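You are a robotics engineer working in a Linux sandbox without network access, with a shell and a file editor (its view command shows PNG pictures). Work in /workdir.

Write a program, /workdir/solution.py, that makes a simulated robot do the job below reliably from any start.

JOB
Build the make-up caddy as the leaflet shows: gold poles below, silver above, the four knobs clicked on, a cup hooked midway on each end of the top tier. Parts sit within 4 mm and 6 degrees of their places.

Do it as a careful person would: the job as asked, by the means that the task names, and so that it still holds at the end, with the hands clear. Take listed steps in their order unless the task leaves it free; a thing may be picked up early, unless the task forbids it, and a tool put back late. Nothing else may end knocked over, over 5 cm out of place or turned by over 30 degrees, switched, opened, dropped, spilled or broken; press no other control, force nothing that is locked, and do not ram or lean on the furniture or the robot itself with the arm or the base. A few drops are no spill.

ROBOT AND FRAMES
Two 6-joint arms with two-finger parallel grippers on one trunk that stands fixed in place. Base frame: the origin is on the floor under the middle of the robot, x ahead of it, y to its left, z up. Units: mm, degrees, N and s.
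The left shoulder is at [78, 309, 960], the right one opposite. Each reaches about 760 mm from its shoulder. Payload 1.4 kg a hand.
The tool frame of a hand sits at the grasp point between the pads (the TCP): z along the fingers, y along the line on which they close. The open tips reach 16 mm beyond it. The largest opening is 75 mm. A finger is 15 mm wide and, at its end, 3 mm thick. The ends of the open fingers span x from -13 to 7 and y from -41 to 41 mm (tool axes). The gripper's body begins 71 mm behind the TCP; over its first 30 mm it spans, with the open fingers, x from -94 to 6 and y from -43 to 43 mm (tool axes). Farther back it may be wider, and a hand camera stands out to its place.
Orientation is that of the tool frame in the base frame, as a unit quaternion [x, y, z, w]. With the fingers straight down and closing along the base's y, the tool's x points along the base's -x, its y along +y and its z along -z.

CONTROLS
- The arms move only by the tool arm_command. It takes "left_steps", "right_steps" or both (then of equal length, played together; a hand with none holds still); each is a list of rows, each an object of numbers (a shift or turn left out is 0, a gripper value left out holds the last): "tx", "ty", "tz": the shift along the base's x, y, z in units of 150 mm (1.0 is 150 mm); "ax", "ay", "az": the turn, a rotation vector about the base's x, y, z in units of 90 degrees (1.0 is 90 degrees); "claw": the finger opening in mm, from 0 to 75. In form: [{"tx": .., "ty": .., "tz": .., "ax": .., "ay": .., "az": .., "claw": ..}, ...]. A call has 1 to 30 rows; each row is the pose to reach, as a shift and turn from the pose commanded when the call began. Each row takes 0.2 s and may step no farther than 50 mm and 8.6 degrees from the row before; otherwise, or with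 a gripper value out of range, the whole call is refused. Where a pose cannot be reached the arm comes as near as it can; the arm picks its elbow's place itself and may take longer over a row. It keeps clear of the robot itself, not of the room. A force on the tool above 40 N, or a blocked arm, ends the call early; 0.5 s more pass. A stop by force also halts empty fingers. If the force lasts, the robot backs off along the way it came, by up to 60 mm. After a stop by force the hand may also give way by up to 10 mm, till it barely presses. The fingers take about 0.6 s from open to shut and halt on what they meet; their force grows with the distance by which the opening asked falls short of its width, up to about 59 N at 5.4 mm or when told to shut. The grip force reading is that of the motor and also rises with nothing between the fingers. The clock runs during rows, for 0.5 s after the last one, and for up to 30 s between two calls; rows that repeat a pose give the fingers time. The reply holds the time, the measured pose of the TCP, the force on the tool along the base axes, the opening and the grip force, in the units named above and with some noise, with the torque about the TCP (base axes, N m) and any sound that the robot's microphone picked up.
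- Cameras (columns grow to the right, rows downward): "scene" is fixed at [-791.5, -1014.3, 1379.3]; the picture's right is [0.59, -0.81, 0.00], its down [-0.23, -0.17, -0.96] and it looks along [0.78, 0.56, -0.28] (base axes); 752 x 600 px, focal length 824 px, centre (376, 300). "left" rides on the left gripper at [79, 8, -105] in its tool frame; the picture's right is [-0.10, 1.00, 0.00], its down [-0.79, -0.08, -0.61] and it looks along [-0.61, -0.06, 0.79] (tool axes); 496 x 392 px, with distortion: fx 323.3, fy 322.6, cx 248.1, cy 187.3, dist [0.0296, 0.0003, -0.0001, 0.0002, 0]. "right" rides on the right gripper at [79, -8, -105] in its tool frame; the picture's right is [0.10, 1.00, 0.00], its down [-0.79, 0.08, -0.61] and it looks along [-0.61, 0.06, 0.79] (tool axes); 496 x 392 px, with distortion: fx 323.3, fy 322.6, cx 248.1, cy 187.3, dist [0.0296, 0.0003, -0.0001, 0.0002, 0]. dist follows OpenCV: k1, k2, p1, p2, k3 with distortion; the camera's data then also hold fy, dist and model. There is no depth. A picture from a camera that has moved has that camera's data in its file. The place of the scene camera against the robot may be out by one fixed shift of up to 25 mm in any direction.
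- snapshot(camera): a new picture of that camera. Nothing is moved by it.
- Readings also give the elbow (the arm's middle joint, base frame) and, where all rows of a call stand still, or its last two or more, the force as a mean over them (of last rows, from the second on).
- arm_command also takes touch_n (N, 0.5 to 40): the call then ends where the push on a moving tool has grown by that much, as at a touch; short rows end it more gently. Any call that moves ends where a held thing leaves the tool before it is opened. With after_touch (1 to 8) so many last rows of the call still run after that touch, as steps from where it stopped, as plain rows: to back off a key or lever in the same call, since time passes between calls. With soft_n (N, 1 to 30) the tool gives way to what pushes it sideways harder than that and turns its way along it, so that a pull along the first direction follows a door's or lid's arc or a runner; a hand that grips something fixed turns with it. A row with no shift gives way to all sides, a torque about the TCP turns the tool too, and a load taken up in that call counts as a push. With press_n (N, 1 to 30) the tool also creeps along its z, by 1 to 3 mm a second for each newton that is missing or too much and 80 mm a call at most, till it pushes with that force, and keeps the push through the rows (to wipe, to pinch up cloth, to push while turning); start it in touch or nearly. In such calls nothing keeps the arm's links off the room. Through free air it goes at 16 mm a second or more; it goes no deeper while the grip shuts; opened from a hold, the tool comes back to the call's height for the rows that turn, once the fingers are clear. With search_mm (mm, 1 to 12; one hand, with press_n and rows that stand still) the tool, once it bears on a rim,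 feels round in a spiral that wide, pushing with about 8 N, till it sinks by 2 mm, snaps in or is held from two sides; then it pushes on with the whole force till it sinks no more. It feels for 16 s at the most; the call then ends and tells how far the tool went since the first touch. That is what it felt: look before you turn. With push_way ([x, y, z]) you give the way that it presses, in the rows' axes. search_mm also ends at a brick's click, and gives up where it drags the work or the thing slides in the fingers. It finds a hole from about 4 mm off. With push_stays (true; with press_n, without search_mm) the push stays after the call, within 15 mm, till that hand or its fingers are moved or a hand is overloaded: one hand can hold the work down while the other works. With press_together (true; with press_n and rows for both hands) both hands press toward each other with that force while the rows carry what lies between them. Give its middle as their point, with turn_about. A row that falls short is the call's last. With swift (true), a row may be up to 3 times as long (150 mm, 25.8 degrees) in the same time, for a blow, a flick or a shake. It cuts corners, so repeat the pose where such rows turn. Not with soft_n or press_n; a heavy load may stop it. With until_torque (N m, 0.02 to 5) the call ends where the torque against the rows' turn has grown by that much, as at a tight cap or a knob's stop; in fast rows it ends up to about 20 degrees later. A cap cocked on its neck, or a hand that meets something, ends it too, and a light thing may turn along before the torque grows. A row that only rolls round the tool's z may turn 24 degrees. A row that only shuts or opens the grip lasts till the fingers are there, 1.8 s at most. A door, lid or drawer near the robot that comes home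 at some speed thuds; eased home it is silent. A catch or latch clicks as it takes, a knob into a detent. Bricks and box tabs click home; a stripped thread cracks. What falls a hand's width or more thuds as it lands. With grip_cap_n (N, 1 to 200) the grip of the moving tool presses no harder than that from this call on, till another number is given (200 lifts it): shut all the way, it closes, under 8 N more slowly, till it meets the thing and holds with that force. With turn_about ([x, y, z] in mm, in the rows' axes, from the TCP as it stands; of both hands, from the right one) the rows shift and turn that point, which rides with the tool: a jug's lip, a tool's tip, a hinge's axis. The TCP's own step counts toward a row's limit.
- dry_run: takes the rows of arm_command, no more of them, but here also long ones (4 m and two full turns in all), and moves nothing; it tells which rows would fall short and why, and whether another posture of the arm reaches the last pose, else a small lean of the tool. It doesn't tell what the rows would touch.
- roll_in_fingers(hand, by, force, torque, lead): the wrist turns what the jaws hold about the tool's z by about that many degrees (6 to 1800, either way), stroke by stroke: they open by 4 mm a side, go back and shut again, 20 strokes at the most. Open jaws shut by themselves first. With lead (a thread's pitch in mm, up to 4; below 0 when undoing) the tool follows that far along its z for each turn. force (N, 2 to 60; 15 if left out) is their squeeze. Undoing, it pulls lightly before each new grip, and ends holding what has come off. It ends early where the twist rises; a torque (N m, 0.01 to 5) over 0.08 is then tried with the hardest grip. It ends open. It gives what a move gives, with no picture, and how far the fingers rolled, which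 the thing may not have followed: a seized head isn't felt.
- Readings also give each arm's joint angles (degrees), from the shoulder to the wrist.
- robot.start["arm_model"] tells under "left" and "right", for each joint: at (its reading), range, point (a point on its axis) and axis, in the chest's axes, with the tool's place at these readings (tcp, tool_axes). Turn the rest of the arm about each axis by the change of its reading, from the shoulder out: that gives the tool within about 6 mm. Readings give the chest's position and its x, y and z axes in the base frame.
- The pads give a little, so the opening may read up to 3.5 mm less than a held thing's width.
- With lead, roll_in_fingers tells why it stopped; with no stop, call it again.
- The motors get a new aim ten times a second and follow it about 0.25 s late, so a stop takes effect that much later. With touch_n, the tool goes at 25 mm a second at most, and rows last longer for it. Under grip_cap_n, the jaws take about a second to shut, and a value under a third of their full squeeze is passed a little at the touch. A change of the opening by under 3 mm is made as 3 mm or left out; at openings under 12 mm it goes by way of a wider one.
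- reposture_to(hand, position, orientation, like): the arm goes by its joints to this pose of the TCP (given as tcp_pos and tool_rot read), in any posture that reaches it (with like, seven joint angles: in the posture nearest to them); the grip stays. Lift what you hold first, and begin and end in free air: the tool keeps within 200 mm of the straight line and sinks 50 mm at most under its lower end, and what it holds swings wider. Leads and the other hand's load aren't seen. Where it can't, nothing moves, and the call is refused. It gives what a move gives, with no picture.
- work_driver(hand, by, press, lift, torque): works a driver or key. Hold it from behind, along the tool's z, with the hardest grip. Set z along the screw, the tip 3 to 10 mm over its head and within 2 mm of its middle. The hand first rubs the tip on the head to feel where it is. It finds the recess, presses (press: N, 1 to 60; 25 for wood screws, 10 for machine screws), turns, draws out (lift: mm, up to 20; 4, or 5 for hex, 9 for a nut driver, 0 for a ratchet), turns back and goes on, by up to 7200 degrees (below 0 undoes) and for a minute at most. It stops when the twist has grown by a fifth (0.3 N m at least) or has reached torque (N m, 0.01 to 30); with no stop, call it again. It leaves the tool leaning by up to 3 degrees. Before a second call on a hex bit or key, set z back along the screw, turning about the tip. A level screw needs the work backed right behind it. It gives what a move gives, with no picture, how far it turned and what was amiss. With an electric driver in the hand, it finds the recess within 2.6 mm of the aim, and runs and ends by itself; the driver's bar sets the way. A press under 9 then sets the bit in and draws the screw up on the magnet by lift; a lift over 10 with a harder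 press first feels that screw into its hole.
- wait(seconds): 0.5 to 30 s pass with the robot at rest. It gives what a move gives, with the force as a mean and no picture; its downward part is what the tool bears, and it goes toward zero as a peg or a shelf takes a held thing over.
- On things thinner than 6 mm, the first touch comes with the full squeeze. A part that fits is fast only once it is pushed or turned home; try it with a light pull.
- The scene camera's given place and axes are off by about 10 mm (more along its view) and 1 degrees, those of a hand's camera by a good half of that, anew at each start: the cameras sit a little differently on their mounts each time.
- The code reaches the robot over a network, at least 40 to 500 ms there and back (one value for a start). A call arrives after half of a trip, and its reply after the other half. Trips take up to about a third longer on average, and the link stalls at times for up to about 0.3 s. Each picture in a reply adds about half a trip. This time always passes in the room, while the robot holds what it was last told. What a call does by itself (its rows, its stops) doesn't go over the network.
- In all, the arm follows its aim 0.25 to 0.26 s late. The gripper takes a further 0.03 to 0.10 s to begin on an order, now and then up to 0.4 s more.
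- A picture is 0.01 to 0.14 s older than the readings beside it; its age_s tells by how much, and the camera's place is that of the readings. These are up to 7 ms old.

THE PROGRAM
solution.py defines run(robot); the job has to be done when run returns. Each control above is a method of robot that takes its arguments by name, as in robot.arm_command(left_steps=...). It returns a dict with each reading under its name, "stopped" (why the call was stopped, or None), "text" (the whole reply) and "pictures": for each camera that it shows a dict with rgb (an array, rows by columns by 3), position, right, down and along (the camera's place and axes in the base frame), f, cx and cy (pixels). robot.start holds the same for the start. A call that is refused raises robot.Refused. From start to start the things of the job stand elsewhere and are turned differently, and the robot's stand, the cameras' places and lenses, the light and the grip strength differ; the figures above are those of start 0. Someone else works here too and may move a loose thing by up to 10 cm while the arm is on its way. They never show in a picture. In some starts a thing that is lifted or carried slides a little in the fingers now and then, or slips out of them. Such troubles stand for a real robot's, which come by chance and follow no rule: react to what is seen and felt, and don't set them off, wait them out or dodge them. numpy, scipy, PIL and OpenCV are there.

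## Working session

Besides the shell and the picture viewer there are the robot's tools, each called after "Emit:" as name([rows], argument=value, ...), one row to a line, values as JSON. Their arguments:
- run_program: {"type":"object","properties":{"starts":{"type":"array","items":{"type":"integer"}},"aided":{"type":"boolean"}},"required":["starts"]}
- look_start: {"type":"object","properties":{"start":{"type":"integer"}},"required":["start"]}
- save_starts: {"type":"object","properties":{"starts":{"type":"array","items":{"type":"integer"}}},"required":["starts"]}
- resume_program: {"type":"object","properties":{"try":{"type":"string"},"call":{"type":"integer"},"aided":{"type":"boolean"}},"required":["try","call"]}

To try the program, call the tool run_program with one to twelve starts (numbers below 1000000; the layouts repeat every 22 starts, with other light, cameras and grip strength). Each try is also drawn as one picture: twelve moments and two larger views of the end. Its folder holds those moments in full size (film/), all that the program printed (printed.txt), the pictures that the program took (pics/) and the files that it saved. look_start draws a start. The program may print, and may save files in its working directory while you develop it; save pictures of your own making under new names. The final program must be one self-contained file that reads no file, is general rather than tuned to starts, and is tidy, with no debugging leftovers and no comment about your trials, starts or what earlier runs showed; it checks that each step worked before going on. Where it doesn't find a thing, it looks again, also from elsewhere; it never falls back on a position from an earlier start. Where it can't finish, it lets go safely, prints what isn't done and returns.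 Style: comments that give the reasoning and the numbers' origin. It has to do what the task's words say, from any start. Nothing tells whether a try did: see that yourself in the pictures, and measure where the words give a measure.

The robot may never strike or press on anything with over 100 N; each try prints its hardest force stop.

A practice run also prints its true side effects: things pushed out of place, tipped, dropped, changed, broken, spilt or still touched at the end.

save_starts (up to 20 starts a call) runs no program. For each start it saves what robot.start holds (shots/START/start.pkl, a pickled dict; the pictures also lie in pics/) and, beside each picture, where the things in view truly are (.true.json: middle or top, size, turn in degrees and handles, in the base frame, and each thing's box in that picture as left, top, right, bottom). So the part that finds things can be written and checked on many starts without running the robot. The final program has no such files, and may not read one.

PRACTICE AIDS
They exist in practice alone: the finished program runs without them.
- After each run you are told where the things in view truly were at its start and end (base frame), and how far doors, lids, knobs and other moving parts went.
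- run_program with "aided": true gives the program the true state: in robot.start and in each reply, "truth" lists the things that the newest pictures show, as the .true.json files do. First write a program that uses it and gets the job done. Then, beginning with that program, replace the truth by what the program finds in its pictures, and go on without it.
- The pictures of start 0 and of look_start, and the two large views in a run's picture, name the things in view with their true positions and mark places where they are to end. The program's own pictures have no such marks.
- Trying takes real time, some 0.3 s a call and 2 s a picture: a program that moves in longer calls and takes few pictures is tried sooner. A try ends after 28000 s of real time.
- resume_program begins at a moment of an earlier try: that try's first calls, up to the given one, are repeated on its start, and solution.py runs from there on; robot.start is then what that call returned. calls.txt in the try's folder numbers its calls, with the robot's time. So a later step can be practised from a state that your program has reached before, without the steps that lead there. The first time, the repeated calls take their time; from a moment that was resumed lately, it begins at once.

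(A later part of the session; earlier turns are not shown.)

```bash
cd /workdir; cat dev/src/70_planning.py
```

```text
# ------------------------------------------------------------------------------------- planning

RANDOM = np.random.default_rng(1)
FAR = 25.0                                                  # clearances beyond this are all alike
SWING = np.array([10, 10, 8, 4.5, 3.5, 2])                  # mm that a degree of each joint moves the hand
DECK_EDGE, DECK_TOP = 175.0, 857.0                          # the deck that the arms stand on
DECK = shift(DECK_EDGE - 100, 0, DECK_TOP - 32), (100, 425, 32)         # boxes: their middle and half sizes
TRUNK = shift(0, 0, 1300), (60, 60, 500)
# The leaflet's easel stands behind the mat's right half; this is a box around it in the mat's frame.
LEAFLET = shift(397, -327, 120) @ turn(Z, -77), (220, 106, 145)


def ball_centres(arm, q, width, load=None):
    """Centres and radii of an arm's balls at read joint angles; `load` adds points in the tool frame."""
    balls = arm_balls(arm.side, round(width))
    if load is not None:
        balls = np.r_[balls, np.c_[np.full(len(load), 6), load, np.zeros(len(load))]]
    frames = arm.frames(q)
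    centres = np.empty(q.shape[:-1] + (len(balls), 3))
    for link in set(balls[:, 0]):
        centres[..., balls[:, 0] == link, :] = apply(frames[int(link)], balls[balls[:, 0] == link, 1:4])
    return centres, balls[:, 4] + 3 * (balls[:, 4] > 14)    # the big balls are the rougher fit


def arm_cloud(arm, q, width, load=None):
    """Points round an arm. The robot holds the other one back up to 23 mm before the balls meet; 13 mm
    of that are added here, and every plan keeps at least 13 more."""
    centres, radii = ball_centres(arm, q, width, load)
    big = radii > 7
    return np.r_[centres[~big], (centres[big, None] + (radii[big, None, None] + 13) * BALL).reshape(-1, 3)]


def box_distance(points, T, half_sizes):
    beyond = abs(apply(inverse(T), points)) - half_sizes
    return norm(np.maximum(beyond, 0)) + np.minimum(beyond.max(-1), 0)


class Space:
    """What must not be touched: points on the things, the mat, the table and a few boxes."""

    def __init__(self, mat, clouds, floor=MAT_TOP - MAT_THICKNESS):
        self.mat, self.clouds, self.floor = mat, clouds, floor
        self.tree = cKDTree(np.concatenate([np.zeros((1, 3)), *clouds]), balanced_tree=False, compact_nodes=False)

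    def plus(self, *clouds):
        return Space(self.mat, [*self.clouds, *clouds], self.floor)

    def tree_distance(self, centres, radii):
        """From each ball to the nearest of the points."""
        radii, gaps = np.broadcast_to(radii, centres.shape[:-1]), np.zeros(centres.shape[:-1])
        for group in (radii < 14, radii >= 14):
            gaps[group] = self.tree.query(centres[group], distance_upper_bound=FAR + radii[group].max(initial=0))[0]
        return np.minimum(gaps - radii, FAR)

    def distance(self, centres, radii):
        """From each ball to the nearest thing."""
        boxes = DECK, TRUNK, (self.mat @ LEAFLET[0], LEAFLET[1])
        to_boxes = np.min([box_distance(centres, *b) for b in boxes], 0) - radii
        return np.minimum(self.tree_distance(centres, radii), to_boxes)

    def height(self, centres, radii=0.0, wider=0):
        """From each ball to the table or the mat, which may be taken to be wider than it is."""
        above_mat = box_distance(centres, self.mat @ shift(z=-50), (MAT_X + wider, MAT_Y + wider, 50))
        return np.minimum(above_mat, centres[..., Z] - self.floor) - radii

    def gaps(self, arm, q, width, load=None):
        """An arm's clearance, and how far it stays above parts that may lie where they are not known to be."""
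        centres, radii = ball_centres(arm, q, width, load)
        return np.stack([np.minimum(self.distance(centres, radii), self.height(centres, radii)).min(-1),
                         (centres[..., Z] - radii).min(-1) - MAT_TOP - BASE_RIM + 5], -1)

    def clearance(self, arm, q, width, load=None):
        return self.gaps(arm, q, width, load)[..., 0]


def straight(a, b, spacing):
    return a + np.linspace(0, 1, int(norm((b - a) * SWING) / spacing) + 2)[:, None] * (b - a)


def find_path(arm, space, goal, load=None, room=15.0):
    """The joint angles at the corners of a short free way to the goal, or None. It is a random
    roadmap whose legs are checked only when the shortest way uses them."""
    ends = np.array([arm.q, goal])
    at_ends = space.gaps(arm, ends, arm.width, load)

    def free(q):
        # Near an end that is itself tight, the way only has to widen as it leaves.
        needed = (at_ends - 1 + 0.1 * norm((q[:, None] - ends) * SWING)[..., None]).min(1)
        return (space.gaps(arm, q, arm.width, load) >= np.minimum(needed, room)).all(-1)

    if free(straight(*ends, 12)).all():
        return ends
    for count in (150, 600):
        up, back = grid((40, 90, 150), (0, 60, 140))
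        tools = forward(arm.side, ends)[:, None]
        away = unit((tools[..., :3, 3] - shoulder(arm.side)) * [1, 1, 0]) * back[:, None]
        raised = backward(arm.side, shift(-away[..., X], -away[..., Y], up) @ tools).reshape(-1, 6)
        scatter = RANDOM.normal(size=(count, 6)) * [25, 25, 25, 25, 15, 20] * RANDOM.uniform(0.2, 1.3, (count, 1))
        nodes = np.r_[raised, ends[0] + RANDOM.uniform(0, 1, (count, 1)) * (ends[1] - ends[0]) + scatter]
        nodes = nodes[joint_margin(nodes) > 3]
        nodes = np.r_[ends, nodes[free(nodes)]]
        lengths, checked = norm((nodes[:, None] - nodes) * SWING) + 40, set()
        while len(checked) < count:
            previous = dijkstra(lengths, indices=1, return_predecessors=True)[1]
            if previous[0] < 0:
                break
            way = [0]
            while way[-1] != 1:
                way.append(previous[way[-1]])
            for leg in set(itertools.pairwise(way)) - checked:
                checked.add(leg)
                if not free(straight(*nodes[list(leg)], 12)).all():
                    lengths[leg] = lengths[leg[::-1]] = 0           # no leg
                    break
            else:
                return nodes[way]
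    return None


def viewpoints(arm, space, targets, distances, tilts, wanted=150, count=3000):
    """Random free postures whose camera faces one of the targets. While too few turn up, the ranges
    of distance and tilt widen. Gives joints and cameras."""
    def between(low, high):
        return RANDOM.uniform(low, high, count)

    mount, joints = arm.mount.T, np.zeros((0, 6))
    for wider in range(0, 32, 4):
        tools = pointing(between(-150, 150), between(tilts[0] - wider, tilts[1] + wider))
        cameras = tools @ mount @ turn(Z, between(-20, 20))
        cameras[:, :3, 3] = targets[RANDOM.integers(len(targets), size=count)]
        # The target shows just beyond the fingertips, where the picture is free all across.
        ray = unit(np.c_[between(-0.1, 0.1), between(-0.25, -0.1), np.ones(count)])
        ray *= between(distances[0], distances[1] + 4 * wider)[:, None]
        q = arm.joints_for(cameras @ shift(*-ray.T) @ inverse(mount))
        q = q[joint_margin(q) > 6][:600]
        joints = np.r_[joints, q[space.clearance(arm, q, 75) > 20]]
        if len(joints) >= wanted:
            break
    return joints, arm.frames(joints)[-1] @ mount


def line_of_sight(space, cameras, targets, short_of):
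    """For each camera and target, whether the way between is free until so many mm before the target."""
    toward = cameras[:, None, :3, 3] - targets
    points = targets[:, None] + unit(toward)[:, :, None] * np.arange(short_of, 260, 8.0)[:, None]
    beyond = np.arange(short_of, 260, 8.0) > norm(toward)[..., None]
    return ((space.tree.query(points, distance_upper_bound=6)[0] > 5) | beyond).all(-1)


# --------------------------------------------------------------------------------------- grasps

# T is the tool in the part's frame; `swing` is how the closing jaws turn the part before that holds.
Grasp = collections.namedtuple("Grasp", "T width opening cost swing", defaults=[np.eye(4)])
Move = collections.namedtuple("Move", "cost thing arm grasp start goal")
SLACK = 2.5         # mm or degrees of the planned margins that may be used up once a part is in the hand
HOVER = {BASE: 45, TIER: 45, GOLD: 70, SILVER: 60, KNOB: 45, CUP: 50}       # the fingers are then clear above it


def finger_drop(tilt):
    """How far the fingertips' lowest corner lies under the TCP."""
    return 16 * math.cos(math.radians(tilt)) + 7 * abs(math.sin(math.radians(tilt)))


def pole_grasps(kind, makeshift):
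    """Just under the shoulder, and best at a tilt of 40 degrees: that passes the pin and reaches far."""
    top = GOLD_SHOULDER if kind is GOLD else SILVER_SHOULDER
    holds = (14, 3, 5, 0), (28, 3, 10, 0.3), (28, 0, 12.5, 0.8)        # the last is for a pole that lies
    for (below, across, depth, cost), tilt in itertools.product(holds, range(-140, 141, 10)):
        yield Grasp(shift(z=top - below) @ pointing(0, tilt) @ shift(across, 0, -depth), 2 * POLE_RADIUS, 34,
                    cost + abs(abs(tilt) - 40) / 100)
    if makeshift:       # askew across a pole that lies
        for along, way, askew, tilt in zip(*grid((-25, 0, 20), (0, 180), range(-54, 55, 18), (0, 20, 35, 44, 50))):
            spot = inverse(resting_poses(kind)[1]) @ shift(along, 0, POLE_RADIUS)
            yield Grasp(spot @ pointing(way, tilt) @ shift(-2, 0, -12.5), 2 * POLE_RADIUS, round(32 + 0.8 * abs(askew)),
                        2 + abs(askew) / 18, spot @ turn(Z, askew) @ inverse(spot))


def knob_grasps(kind, makeshift):
    """By the ball and near the fingertips, since the ball lies only 10 mm above the table."""
    for tilt, (depth, opening, cost) in itertools.product(range(-150, 151, 6), ((10, 35, 0), (12.5, 29, 1))):
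        yield Grasp(shift(z=BALL_HEIGHT) @ pointing(0, tilt) @ shift(1, 0, -depth), 2 * BALL_RADIUS, opening, cost)
    if makeshift:       # askew by the ball, or from the ball to the stem's end
        lying = resting_poses(kind)[0]
        ball, end = apply(lying, [[0, 0, BALL_HEIGHT], [0, 0, 0]])
        for heading, tilt, roll in zip(*grid(range(0, 360, 15), (-30, 0, 20, 35, 44, 50, 53, 56), (0, -18, 18))):
            tool = pointing(heading, tilt) @ turn(Z, roll) @ shift(1, 0, -12.5)
            reach = abs((end - ball) @ tool[:3, Y])
            middle, width, opening = (ball, 21, 33) if reach < 19 else (ball + 0.35 * (end - ball), 12 + reach, 48)
            if roll == 0 or tilt > 45:
                yield Grasp(inverse(lying) @ shift(*middle) @ tool, round(width), opening, 2 + abs(roll) / 18)


def tray_grasps(kind, _):
    """By a wall, as deep as the floor allows, and best near the centre of mass."""
    for heading, tilt in itertools.product((0, 90, 180, 270), (-30, -15, 0, 15, 30, 40, 50, 58)):
        out, alongs = (TRAY_Y, (0, -15, 15, -35, 35, -55)) if heading % 180 == 0 else (TRAY_X, (0, -15, 15))
        z = (BASE_RIM if kind is BASE else TIER_RIM) - 18 + finger_drop(tilt)
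        for side, along in itertools.product((1, -1), alongs):
            yield Grasp(turn(Z, heading) @ shift(along, side * (out - WALL / 2), z) @ pointing(0, tilt), WALL, 22,
                        abs(along) / 50 + out / 200)


def cup_grasps(_, makeshift):
    """Across the cup, or by one of the three walls that have no hook."""
    walls = shift(1.4 - CUP_X) @ turn(Z, 90), shift(-3, CUP_Y - 1.4), shift(-3, 1.4 - CUP_Y)
    for way, tilt in itertools.product((0, 180), range(-120, 121, 10)):
        z, tool = CUP_RIM - 17 + finger_drop(tilt), turn(Z, way) @ pointing(0, tilt)
        yield Grasp(shift(-3, 0, 26) @ tool @ shift(z=-4), 2 * CUP_Y, 64, 0.3)
        if abs(tilt) <= 60:
            yield from (Grasp(wall @ shift(z=z) @ tool, WALL, 20, cost) for wall, cost in zip(walls, (0.2, 0.6, 0.6)))
    if makeshift:       # by the top of a wall and askew, which reaches farthest
        walls = walls[0], shift(y=CUP_Y - 1.4), shift(y=1.4 - CUP_Y)
        for wall, way, askew, tilt in itertools.product(walls, (0, 180), range(-24, 25, 12), (0, 30, 45, 50, 55, 60)):
            spot = wall @ turn(Z, way)
            yield Grasp(spot @ shift(-4, 0, CUP_RIM - 11 + finger_drop(tilt)) @ pointing(0, tilt), WALL, 24,
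                        2 + abs(askew) / 12, spot @ turn(Z, askew) @ inverse(spot))


@functools.cache
def grasps_of(kind, makeshift=False):
    """The ways to hold a part in which the open hand clears it. For round parts, `likenesses` supplies
    the turn about their axis. Makeshift grasps only serve to get a part out of a tight or far place."""
    def fits(grasp):
        balls = arm_balls(0, grasp.opening)
        balls = balls[balls[:, 0] == 6]
        gaps = skin.query(apply(grasp.swing @ grasp.T, balls[:, 1:4]))[0] - balls[:, 4]
        return (gaps > np.where(balls[:, 4] > 14, 11, 3)).all()

    skin = cKDTree(kind.skin)
    source = {GOLD: pole_grasps, SILVER: pole_grasps, KNOB: knob_grasps, CUP: cup_grasps}.get(kind, tray_grasps)
    return list(filter(fits, source(kind, makeshift)))


def likenesses(kind, T, leans=(0, -12, 12, -24, 24)):
    """The poses that look the same as T. A lying round part keeps only those with y about level."""
    if kind is CUP:
        return T[None]
    if kind in (BASE, TIER):
        return T @ turn(Z, [0, 180])
    if T[Z, Z] > 0.85:
        return T @ turn(Z, np.arange(0, 360, 15))
    return T @ turn(Z, math.degrees(math.atan2(T[Z, Y], T[Z, X])) + np.add(*grid((0, 180), leans)))


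def grasp_costs(arm, space, kind, grasps, poses, wanted=True, slack=0):
    """For each pose and grasp, how awkward it is to come straight down to it; infinite if impossible."""
    tools = poses[:, None] @ np.array([g.T for g in grasps])
    q = arm.joints_for(shift(z=np.array([0, 0.4, 1]) * HOVER[kind])[:, None, None] @ tools)
    margin = joint_margin(q).min(0) + slack
    # Fingers that point back to their own side put the wrist where the other hand has to watch from.
    costs = 4 * np.exp(-abs(margin) / 6) + 2.5 * np.maximum(arm.side * tools[..., Y, Z], 0)
    # Nearly level fingers press badly, since the wrist is the softest joint.
    tilt = np.degrees(np.arccos(np.clip(-tools[..., Z, Z], -1, 1)))
    costs += np.maximum(tilt - 60, 0) / 8
    costs[(margin < 3) | (tilt > 72 + 4 * slack) | ~np.array(wanted)] = np.inf
    for opening, level in itertools.product({g.opening for g in grasps}, q):
        chosen = np.isfinite(costs) & [g.opening == opening for g in grasps]
        if chosen.any():
            balls = ball_centres(arm, level[chosen], opening)
            gap, height = space.distance(*balls).min(-1) + slack, space.height(*balls).min(-1) + slack + 1
            tight = 2 * np.exp(-abs(gap) / 4) + np.exp(-abs(height) / 1.5)
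            tight += 1.5 * (space.height(*balls, wider=3).min(-1) + slack + 1 < 0)     # a finger may land on the edge
            costs[chosen] += np.where((gap > 1) & (height > 0), tight, np.inf)
    return costs


def best_of(arm, space, kind, grasps, T, slack=0):
    """For each grasp, its least cost among T's likenesses, and that likeness."""
    poses = likenesses(kind, T)
    costs = grasp_costs(arm, space, kind, grasps, poses, slack=slack)
    return costs.min(0), poses[costs.argmin(0)]


def present_grasp(thing):
    return Grasp(inverse(thing.guess.T), thing.parent.width, thing.parent.opening, 0)


def ways_to_hold(arms, thing, space, whim=0, makeshift=False):
    """For each arm that can: the grasps, their costs, the likenesses they take, and the slack allowed
    later on. A part in the hand has just its grasp. `whim` adds chance to the costs."""
    if thing.parent in arms:
        return [(thing.parent, [present_grasp(thing)], np.zeros(1), [thing.T], SLACK)]
    grasps, ways = grasps_of(thing.kind, makeshift), []
    for arm in arms:
        costs, starts = best_of(arm, space, thing.kind, [g._replace(T=g.swing @ g.T) for g in grasps], thing.T)
        ways.append((arm, grasps, costs + [g.cost for g in grasps] + RANDOM.uniform(0, whim, len(grasps)), starts, 0))
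    return ways


def direct_move(ways, thing, goal, space):
    """The best way to bring a thing to the goal without changing the grasp."""
    moves = []
    for arm, grasps, picks, starts, slack in ways:
        puts, goals = best_of(arm, space, thing.kind, grasps, goal, slack)
        # A hand that reaches across the middle leaves the other one no room to watch.
        puts += np.maximum(-arm.side * (goals @ np.array([g.T for g in grasps]))[:, Y, 3], 0) / 100
        k = (picks + puts).argmin()
        moves.append(Move(picks[k] + puts[k], thing, arm, grasps[k], starts[k], goals[k]))
    return min(moves, key=lambda move: move.cost)


def detour(arms, ways, thing, goal, spots, space, later_space):
    """The best move to one of the resting spots, from which a second move reaches the goal."""
    kind = thing.kind
    poses = np.array([likenesses(kind, spot, [0]) for spot in spots])

    def at_spots(arm, room, grasps, other_end, slack=0):
        wanted = other_end <= min(np.sort(other_end)[:25].max(), 1e3)
        costs = grasp_costs(arm, room, kind, grasps, poses.reshape(-1, 4, 4), wanted, slack)
        return (costs + other_end).reshape(len(spots), -1)

    # Where no second move is in sight, a spot nearer to the goal is still a gain.
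    seconds, moves = 30 + norm(spots[:, :3, 3] - goal[:3, 3]) / 20, []
    for arm in arms:
        puts = best_of(arm, later_space, kind, grasps_of(kind), goal)[0] + [g.cost for g in grasps_of(kind)]
        seconds = np.minimum(seconds, at_spots(arm, later_space, grasps_of(kind), puts).min(1))
    for arm, grasps, picks, starts, slack in ways:
        costs = at_spots(arm, space, grasps, picks, slack) + seconds[:, None]
        spot, likeness, k = np.unravel_index(costs.argmin(), (*poses.shape[:2], len(grasps)))
        moves.append(Move(costs.min(), thing, arm, grasps[k], starts[k], poses[spot, likeness]))
    return min(moves, key=lambda move: move.cost)


def last_resort(thing, spots, space):
    """For a part that sits askew in the fingers: the move that brings it lowest over one of the spots,
    however it is then turned."""
    arm, kind, grasp = thing.parent, thing.kind, present_grasp(thing)
    spots = np.repeat(spots[:, :3, 3], 8, axis=0)
    tools = pointing(RANDOM.uniform(-90, 90, len(spots)), RANDOM.uniform(-30, 60, len(spots)))
    points = np.r_[apply(thing.guess.T, kind.shape.points), box((-13, 7), (-20, 20), (0, 16))]      # and the fingertips
    x, y, z = apply(tools @ thing.guess.T, kind.shape.middle).T
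    lift = 1 - apply(tools, points)[..., Z].min(1)
    goals = shift(spots[:, X] - x, spots[:, Y] - y, space.mat[Z, 3] + lift) @ tools @ thing.guess.T
    costs = 60 + z + lift + grasp_costs(arm, space, kind, [grasp], goals, slack=SLACK)[:, 0]
    return Move(costs.min(), thing, arm, grasp, thing.T, goals[costs.argmin()])
```

```bash
cd /workdir; cat dev/src/80_bench.py
```

```text
# ------------------------------------------------------------------------- moving and looking

TABLE_AREA = (-230, 300), (-490, 490)       # where loose parts can lie within reach, in the mat's frame
GONE, DOUBTFUL = 0.22, 0.6                  # a part in its believed place gives a merit of 0.4 to 1
# The soft arm pushes with about 1 N for each mm that it is sent too far, so it sinks by short steps
# and stops at a force that friction alone (up to 4 N) does not give.
SINK, BUMP = 12.0, 7.5
PATIENCE = 42                               # so many plain failures are borne in all


class Trouble(Exception):
    """A step did not work out; the message says how. A grave one uses up more of the patience."""

    def __init__(self, message, weight=1):
        super().__init__(message)
        self.weight = weight


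def rows_for(arm, poses, claw=None, origin=None):
    """The argument of arm_command or dry_run that leads from the origin through the poses."""
    steps = [step_between(arm.reading if origin is None else origin, T) / [150, 150, 150, 90, 90, 90] for T in poses]
    grip = {} if claw is None else {"claw": float(claw)}
    return {arm.name + "_steps": [dict(zip(("tx", "ty", "tz", "ax", "ay", "az"), s.tolist()), **grip) for s in steps]}


def note(*words):
    print(*words)


class Bench:
    """The robot and all that is known about the table: it moves the arms and looks."""

    def __init__(self, robot):
        self.robot, self.belief, self.heard = robot, Belief(), ""
        self.arms = [Arm(self.belief, name) for name in SIDES]
        self.read(robot.start)
        self.homes = {arm: backward(arm.side, shift(270, 430 * arm.side, 1010) @ pointing(20 * arm.side, 0))
                      for arm in self.arms}
        self.mat = self.new(MAT, None, shift(500, 0, MAT_TOP))
        upright = spread((0.5, 0.5, 0.2), (0.4, 0.4, 0))
        self.parts = [self.new(kind, self.mat, shift(ROW_X, side * y), upright)
                      for kind, side in ((GOLD, 1), (SILVER, -1)) for y in ROW_YS]
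        fittings = [self.new(HOLDER, self.mat, shift(ROW_X, y)) for y in ROW_YS]
        fittings += [self.new(PEG, self.mat, shift(ROW_X, y)) for y in PEG_YS]
        self.known = [self.mat, *fittings, *self.parts]
        self.base = self.new(BASE, self.mat, np.eye(4))
        self.parts.append(self.base)
        self.parts += [self.new(kind, self.mat, np.eye(4)) for kind in [TIER] * 2 + [CUP] * 2 + [KNOB] * 4]
        self.floor = MAT_TOP + GOLD_TIP + 15        # until the table has been seen, the arms stay above all parts
        self.seen = []                              # the sightings of the last look
        self.suspect = None                         # a place at which things were not as believed

    def new(self, kind, parent, T, covariance=np.zeros((6, 6))):
        return Thing(self.belief, kind, parent, T, covariance)

    def other(self, arm):
        return self.arms[arm is self.arms[0]]

    def held_by(self, arm):
        return next((thing for thing in self.known if thing.parent is arm), None)

    def free_arms(self):
        return [arm for arm in self.arms if not self.held_by(arm)]

    def missing(self):
        return [part for part in self.parts if part not in self.known]

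    def lose(self, thing):
        self.suspect = thing.middle
        thing.put(self.mat, thing.T, 0, 0)
        self.known.remove(thing)

    def space(self, without=None, around=None):
        """The things that stand, and the arm `around` as it is now."""
        clouds = [apply(thing.T, thing.kind.skin) for thing in self.known[1:]
                  if thing is not without and thing.parent not in self.arms]
        if around:
            clouds.append(arm_cloud(around, around.q, around.width, self.load(around)))
        return Space(self.mat.T, clouds, self.floor)

    def load(self, arm):
        """Some 400 points on what the arm holds, in the tool frame. They are scattered as far as the soft
        wrist swings them on the way, by some 6 degrees."""
        if thing := self.held_by(arm):
            points = apply(thing.guess.T, thing.kind.skin[::len(thing.kind.skin) // 400 + 1])
            return points + 0.11 * norm(points)[:, None] * np.resize(BALL, points.shape)
        return None

    # ------------------------------------------------------------------------------------ moving

    def read(self, reply):
        self.heard += str(reply.get("heard", ""))
        for arm in self.arms:
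            turned = Rotation.from_quat(reply[arm.name + "_tool_rot"]).as_matrix()
            arm.read(pose(turned, arm.bias + reply[arm.name + "_tcp_pos"]))
            arm.width, arm.force = max(reply[arm.name + "_gripper_width"], 0), np.array(reply[arm.name + "_ft_force"])

    def command(self, arm, poses, claw=None, origin=None, **options):
        """Plays rows through these read poses. They count from the reading, so the lead that the
        command has over the soft arm is kept."""
        reply = self.robot.arm_command(**rows_for(arm, poses, claw, origin), **options)
        self.read(reply)
        thing = self.held_by(arm)
        if thing and (arm.width < 0.8 or "left the tool" in reply["text"]):     # the thinnest wall reads 1.9 mm
            self.lose(thing)
            raise Trouble(f"the {thing.kind.name} slipped out of the {arm.name} hand")
        if reply["stopped"]:
            self.suspect = arm.T[:3, 3]
            raise Trouble(f"the {arm.name} arm was stopped: {reply['stopped']}", PATIENCE / 3)
        if "would meet" in reply["text"]:
            raise Trouble(f"the {arm.name} arm was held back from the robot itself")

    def grip(self, arm, opening, force=200):
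        self.command(arm, [arm.reading] * 3, opening, grip_cap_n=force)

    def make_room(self, arm, postures, width):
        """Sends the other arm home if it is in the way of these postures; if need be, this one goes first."""
        other = self.other(arm)
        space = Space(self.mat.T, [arm_cloud(other, other.q, other.width, self.load(other))])
        if space.tree_distance(*ball_centres(arm, np.array(postures), width, self.load(arm))).min() < 13:
            if not (self.go_home(other) or self.go_home(arm) and self.go_home(other)):
                raise Trouble(f"the {other.name} arm cannot make room")

    def go_home(self, arm):
        return self.find_way(arm, self.homes[arm])

    def travel(self, arm, goal, claw=None, polite=True):
        """Takes the arm to these joint angles on a free way, and gives whether it got there. If asked
        politely, the other arm makes room. As a last try the arm goes by way of its home."""
        if claw is not None and claw < arm.width - 3:
            self.grip(arm, claw)
        if polite:
            self.make_room(arm, [goal], max(arm.width, claw or 0))
        there = self.find_way(arm, goal) or any(self.go_home(each) and self.find_way(arm, goal)
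                                                for each in ([self.other(arm), arm] if polite else [arm]))
        if there and claw is not None and claw > arm.width + 3:
            self.grip(arm, claw)
        return there

    def find_way(self, arm, goal):
        """Plans a way and plays it in rows of at most 40 mm and 7 degrees, shorter ones toward its ends
        and corners. Gives whether the arm got there."""
        path, poses = find_path(arm, self.space(around=self.other(arm)), goal, self.load(arm)), [arm.reading]
        if path is None:
            return False
        for a, b in itertools.pairwise(path):
            q = straight(a, b, 10)
            steps = np.array([step_between(A, B) for A, B in itertools.pairwise(forward(arm.side, q))])
            effort = np.r_[0, np.cumsum(np.maximum(norm(steps[:, :3]) / 40, norm(steps[:, 3:]) / 7))]
            count = math.ceil(effort[-1] + 1.2)
            speeds = np.minimum(np.minimum(np.arange(count), np.arange(count)[::-1]) + 0.4, 1)
            shares = np.interp(np.cumsum(speeds) / speeds.sum() * effort[-1], effort, np.linspace(0, 1, len(q)))
            poses += list(forward(arm.side, a + shares[:, None] * (b - a)))
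        for k in range(0, len(poses) - 1, 30):
            # An arm that is held back would leave the planned way, so the robot is asked first.
            leg = poses[k + 1:k + 31]
            if "would meet" in self.robot.dry_run(**rows_for(arm, leg, origin=poses[k]))["text"]:
                note("  dry run says no")
                return False
            self.command(arm, leg, origin=poses[k])
            if norm(step_between(arm.reading, leg[-1]) * [1, 1, 1, 3, 3, 3]) > 30:
                note("  fell short", step_between(arm.reading, leg[-1]))
                return False
        return True

    def shift_by(self, arm, step, speed):
        """Moves the command straight by a step, so many mm a row."""
        count = min(30, math.ceil(max(norm(step[:3]) / speed, norm(step[3:]) / 4, 1)))
        self.command(arm, [stepped(arm.reading, step * (k + 1) / count) for k in range(count)])

    def servo(self, arm, T, tolerance, tries=2):
        """Brings the real tool straight to T, and gives whether it met nothing. The soft arm misses, so it
        is sent on by what is left. Far out it sticks and then jumps by some mm, so later steps are cut
        down and the tolerance widens."""
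        sinks = max(0, math.floor((arm.T[Z, 3] - T[Z, 3] + SINK / 2) / SINK))
        for k in range(-sinks, tries):
            left, step = step_between(arm.T, T), step_between(arm.reading, arm.reading_for(T))
            near = max(norm(left[:3]), norm(left[3:])) < tolerance * max(1, 0.6 * (k - 1))
            if not near and (norm(arm.force) < BUMP or step[Z] > 3):
                step *= np.interp(k, (1, 3), (1, 0.5))
                step[Z] = max(step[Z], np.clip(step[Z] + 5, -SINK, -SINK / 2))      # the last steps are the shortest
                self.shift_by(arm, step, 12 if step[Z] > 3 else 6)
        return norm(arm.force) < BUMP

    # ----------------------------------------------------------------------------------- looking

    def picture(self, arm):
        reply = self.robot.snapshot(camera=arm.name)
        picture, self.heard = reply["pictures"][arm.name], self.heard + str(reply.get("heard", ""))
        camera = pose(np.transpose([picture["right"], picture["down"], picture["along"]]), picture["position"])
        tool = camera @ inverse(camera_mount(arm.side))
        arm.bias += 0.3 * np.clip(step_between(arm.reading, tool)[:3], -1.5, 1.5)
        arm.read(tool)
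        return picture

    def view(self, arm, own_slop=False):
        """A new view. One that is to outlast the arm's next move needs a slop of its own."""
        picture = self.picture(arm)
        slop = Guess(self.belief, np.eye(4), SLOP) if own_slop else arm.slop
        blocks = arm.blocks() + self.other(arm).blocks() + [apply(DECK[0], box(*np.outer(DECK[1], (-1, 1))))]
        return View(picture, arm.balance, arm.links() + [slop, arm.mount], blocks)

    def fit(self, views, *options):
        return fit(self.belief, views, self.known, [thing for thing in self.known if thing.kind is not PEG], *options)

    def merit(self, views, thing):
        """From 0 to 1, how well the last look bears out a thing's pose. If little of it shows, it tends to a half."""
        share, count = agreement(self.seen, thing)
        colour = colour_agreement(views, thing, [other for other in self.known if other is not thing], 0.5)
        note("      merit", thing.kind.name, share, count, colour)
        return (share * min(1, colour / 0.5) * count + 5) / (count + 10)

    def riders(self, mover):
        return [thing for thing in self.known if thing.rides_on(mover)]

    def shake(self, mover, mm):
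        """Allows that a thing has slid between the pads, or been nudged on what carries it, by about so much."""
        if mover.parent in self.arms:
            mover.loosen((mm, 0.3 * mm, mm), (0.4 * mm, 1.3 * mm, 0.4 * mm), mover.parent.T)
        else:
            loose = 0.05 if len(self.riders(mover)) > 1 else 0.4        # the caddy stands on its four feet
            mover.loosen((mm, mm, loose * mm), np.array([loose, loose, min(80 / mover.kind.shape.radius, 3)]) * mm)

    def slips(self, mover):
        """Motions by which a thing may have gone astray, and their sizes: in the plane of the pads or of the
        table, and farther along its own axes. The first is no motion."""
        held, radius = mover.parent in self.arms, mover.kind.shape.radius
        plane = mover.parent.T @ shift(z=8) @ turn(X, 90) if held else shift(*mover.middle)
        x, y = grid(*[np.linspace(-1, 1, 41) * (14 if held else 22)] * 2)
        u, v, angle = RANDOM.normal(size=(3, 600)) * [[6], [6], [min(600 / radius, 30)]] * RANDOM.uniform(size=(3, 600))
        motions = [shift()[None], plane @ np.r_[shift(x, y), shift(u, v) @ turn(Z, angle)] @ inverse(plane)]
        for axis in mover.T[:3, :3].T:      # only a part in a joint can also sit too high
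            if abs(axis @ plane[:3, Z]) < 0.3 or mover.parent in self.parts:
                motions.append(shift(*np.outer(axis, np.arange(-1, 1, 0.01) * max(radius, 25))))
        motions, corners = np.concatenate(motions), apply(mover.T, mover.kind.skin[::len(mover.kind.skin) // 8])
        return motions, norm(apply(motions, corners) - corners).mean(1)

    def reconsider(self, mover, views, prior):
        """The fit follows the nearest edges, which are the wrong ones after a slip or a nudge. So the
        edges vote on many motions, and the winner is fitted too. It stays if it explains clearly more."""
        riders, (motions, sizes) = self.riders(mover), self.slips(mover)
        share, count = agreement(self.seen, *riders)
        # A long jump needs more proof, and so does a held part that only its own hand's camera sees.
        margins = (3 + 0.03 * count) * (1 + np.minimum(sizes, 12) / 6)
        margins *= 2 if mover.parent in self.arms and len(views) == 1 else 1
        votes = sum(s.votes(motions) for s in self.seen if s.thing in riders) - margins
        if not count or (share > DOUBTFUL and votes.max() < votes[0] + margins[0]):
            return
        best, fitted = votes.argmax(), self.belief.saved()
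        mover.guess.T, self.belief.P = inverse(mover.parent.T) @ motions[best] @ mover.T, prior[1].copy()
        self.shake(mover, max(sizes[best], 2 if share > DOUBTFUL else 3))
        widened, seen = self.belief.P.copy(), self.fit(views, 12, prior[0])
        (new_share, new_count), rest = agreement(seen, *riders), set(self.known) - set(riders)
        (rest_share, rest_count), new_rest_share = agreement(self.seen, *rest), agreement(seen, *rest)[0]
        gain = (new_share - share) * min(count, new_count) + min(0, (new_rest_share - rest_share) * rest_count + 3)
        note("    refit" if gain > margins[best] else "    kept", mover.kind.name, share, count, new_share, new_count, sizes[best], gain)
        if gain > margins[best]:
            self.seen, prior[1][:] = seen, widened
        else:
            self.belief.restore(fitted)

    def settle(self, views, things):
        """Fits all known things to the views, and makes sure of those given. Gives their merits."""
        prior = self.belief.saved()
        self.seen = self.fit(views)
        for mover in dict.fromkeys(thing.root() for thing in things):
            self.reconsider(mover, views, prior)
        return {thing: self.merit(views, thing) for thing in things}

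    def look(self, arms, *things, least=GONE):
        """Takes a picture with each of the arms and makes sure of the things."""
        merits = self.settle([self.view(arm) for arm in arms], things)
        note("    look", [(thing.kind.name, merit) for thing, merit in merits.items()])
        for thing, merit in merits.items():
            if merit < least:
                self.suspect = thing.middle
                raise Trouble(f"the {thing.kind.name} is not where it was")

    def calibrate(self, arm):
        """The camera sits up to 17 mm from its given place. Its own fingers, dark against the wall, show where.
        Edges behind them mislead, so the fit starts from several places, and if need be the hand turns away."""
        results, offsets = [], np.r_[np.zeros((1, 3)), 7 * np.eye(3), -7 * np.eye(3)]
        for x, y, heading, tilt in ((450, 430, 20, 38), (380, 500, 50, 38), (420, 460, 35, 10)):
            self.travel(arm, backward(arm.side, shift(x, y * arm.side, 1000) @ pointing(heading * arm.side, tilt)))
            pictures = {}
            for opening in (20, 75):
                self.grip(arm, opening)
                pictures[arm.width] = picture = self.picture(arm)
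            if not results:
                arm.balance = white_balance([picture])
            results += [fit_fingers(arm, pictures, offset) for offset in offsets]
            share, mount, covariance = max(results, key=lambda result: result[0])
            note("fingers", arm.name, [r[0] for r in results], step_between(camera_mount(arm.side), mount))
            if share > 0.78:        # a right fit gives 0.8 to 1, a wrong one less
                break
        arm.mount.reset(mount, covariance)
        arm.lens = View(picture, arm.balance, [arm.mount], [c for link, c in arm_blocks(arm.side, 75) if link == 6])

    def tour(self, spots, count, distances, earlier=()):
        """Takes so many views that between them show the spots as often and as variously as may be."""
        def shown(arm, cameras):
            seen = apply(inverse(cameras), spots)
            visible = arm.lens.shows(arm.lens.pixels(seen), seen[..., Z])
            toward = cameras[:, None, :3, 3] - spots
            visible &= toward[..., Z] * (spots[:, X] - DECK_EDGE) > -toward[..., X] * (DECK_TOP - spots[:, Z])
            return visible * np.minimum(1, 350 / norm(toward)) ** 2 * (unit(toward)[..., Z] > 0.35), unit(toward)

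        space, options, chosen = self.space(), [], []
        for arm in self.free_arms():
            q, cameras = viewpoints(arm, space, spots, distances, (-25, 35), 300)
            worth, toward = shown(arm, cameras)
            if len(spots) < 40:
                worth = worth * line_of_sight(space, cameras, spots, 45)
            options += [[arm, *option] for option in zip(q, worth, toward)]
        taken = [tuple(a[0] for a in shown(self.arms[0], view.T[None])) for view in earlier]
        for _ in range(min(count, len(options))):
            for worth, toward in taken:
                for option in options:      # a spot that has been seen is worth less, most so from the same side
                    option[2] = option[2] * (1 - worth * (0.3 + 0.6 * np.maximum((option[3] * toward).sum(1), 0) ** 8))
            arm, q, *last = options.pop(max(range(len(options)), key=lambda k: options[k][2].sum()))
            chosen.append((arm, q))
            taken = [last]
        views = []
        while chosen:
            arm, q = chosen.pop(min(range(len(chosen)), key=lambda k: norm((chosen[k][1] - chosen[k][0].q) * SWING)
                                    + 1e4 * (chosen[k][0] is not chosen[0][0])))
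            if self.travel(arm, q, 75):
                views.append(self.view(arm, own_slop=True))
        return views

    def ground(self, spacing, around=None, radius=0):
        """Points a little above the mat's level: all over the table, or just around a place."""
        points = apply(self.mat.T, np.stack(grid(*(np.arange(*ends, spacing) for ends in TABLE_AREA), [10]), -1))
        return points if around is None else points[norm(points[:, :2] - around[:2]) < radius]

    def survey(self):
        """Finds the mat, the arms' errors and the loose parts."""
        for arm in self.arms:
            self.calibrate(arm)
        count, views = len(self.belief.guesses), []
        for arm, (x, y, heading) in itertools.product(self.arms, ((300, 330, -5), (280, 150, -25))):
            self.travel(arm, backward(arm.side, shift(x, y * arm.side, 1020) @ pointing(heading * arm.side, 0)))
            views.append(self.view(arm, own_slop=True))
        if rough_mat(views) is None:
            views += self.tour(self.ground(35), 8, (280, 450), views)
        if (rough := rough_mat(views)) is None:
            raise Trouble("the mat is not to be seen", PATIENCE / 2)
        self.mat.guess.reset(rough, spread((25, 25, 1), (0.05, 0.05, 3)))
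        views += self.tour(self.ground(35), 12, (280, 450), views)
        fitted = self.fit_mat(views)
        if fitted:
            self.floor = MAT_TOP + HOOK_TOP + 10        # the poles are known now, and the rest is lower than this
            self.find_missing(views, self.ground(20))
        self.belief.forget_from(count)
        if not fitted:
            raise Trouble("the pictures of the mat do not agree", PATIENCE / 4)
        self.floor = self.mat.T[Z, 3] - MAT_THICKNESS

    def fit_mat(self, views):
        """Fits the mat and the arms' errors, and gives whether that worked. An arm whose views have
        caught the wrong edges starts again from errors drawn by chance."""
        def share(arm):         # a right fit gives 0.7 to 0.9, a wrong one about 0.2
            return agreement([s for s in seen if s.view.chain[-1] is arm.mount], *self.known)[0]

        (means, prior), results = self.belief.saved(), []
        while len(results) < 12:
            fit(self.belief, views, self.known, [self.mat], 60, means)
            self.belief.P = prior.copy()        # the same pictures are used again, with the poles to sharpen the fit
            seen = self.fit(views, 12)
            note("mat", untwist(self.mat.T), [share(arm) for arm in self.arms], [arm.offsets for arm in self.arms])
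            results.append((min(map(share, self.arms)), self.belief.saved()))
            if results[-1][0] > 0.6:
                break
            drawn = RANDOM.normal(size=len(prior)) * np.sqrt(abs(prior.diagonal()))
            good = [guess for arm in self.arms if share(arm) > 0.6 for guess in (self.mat.guess, arm.stand, *arm.errors)]
            self.belief.restore(([guess.T if guess in good else T @ twist(drawn[guess.slot])
                                  for guess, T in zip(self.belief.guesses, means)], prior))
        least, best = max(results, key=lambda result: result[0])
        self.belief.restore(best if least > 0.45 else (means, prior))
        return least > 0.45

    def find(self, kind, views, starts, known):
        """Yields the poses of parts of one kind, fitted from each list of starting poses. Doubtful ones get
        a closer look, and if they stay so they come last, the best first."""
        loose, doubtful = spread(4, (5, 5, 4 if kind in (BASE, TIER) else 20)), []
        least = 0.3 if kind.colour else 0.5         # edges alone match by chance more easily than with a colour
        for poses in starts:
            merit, T = best_match(views, kind, poses, known, loose)
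            note("find", kind.name, merit, T[:3, 3])
            if least / 2 < merit < 0.6:
                middle, near = apply(poses[0], kind.shape.middle), 170 + 1.2 * kind.shape.radius
                closer = self.tour(middle + kind.shape.radius * BALL[:12] * [1, 1, 0], 3, (near, near + 70))
                views += closer
                self.fit(closer, 8)
                merit, T = max((merit, T), best_match(views, kind, poses + [T], known, loose), key=lambda r: r[0])
                note("  closer", merit, T[:3, 3])
            if merit > 1.4 * least:
                yield T
            elif merit > least:
                doubtful.append((merit, T))
        for _, T in sorted(doubtful, key=lambda result: -result[0]):
            if best_match(views, kind, [T], known, loose)[0] > least / 2:       # else it has been found since
                yield T

    def found(self, thing, T, views):
        thing.put(self.mat, T, 3, 4)
        self.known.append(thing)
        fit(self.belief, views, self.known, [thing], 6)

    def find_missing(self, views, area, hints=()):
        """Seeks the missing parts at the hinted poses, on the table, and then in the trays."""
        for kind in (BASE, TIER, CUP, KNOB, GOLD, SILVER):
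            missing = [part for part in self.missing() if part.kind is kind]
            floors = [(area, self.mat.T[Z, 3] - 2)]
            floors += [(apply(tray.T, tray.kind.shape.points), tray.T[Z, 3] + (17.5 if tray.kind is BASE else 2))
                       for tray in self.known if tray.kind in (BASE, TIER) and kind not in (BASE, TIER)]
            starts = itertools.chain([[T] for hinted, T in hints if hinted is kind], *(
                rough_poses(views, kind, *floor, self.known, len(missing) + (4 if kind.colour else 6)) for floor in floors))
            for thing, T in zip(missing, self.find(kind, views, starts, self.known)):
                self.found(thing, T, views)
```

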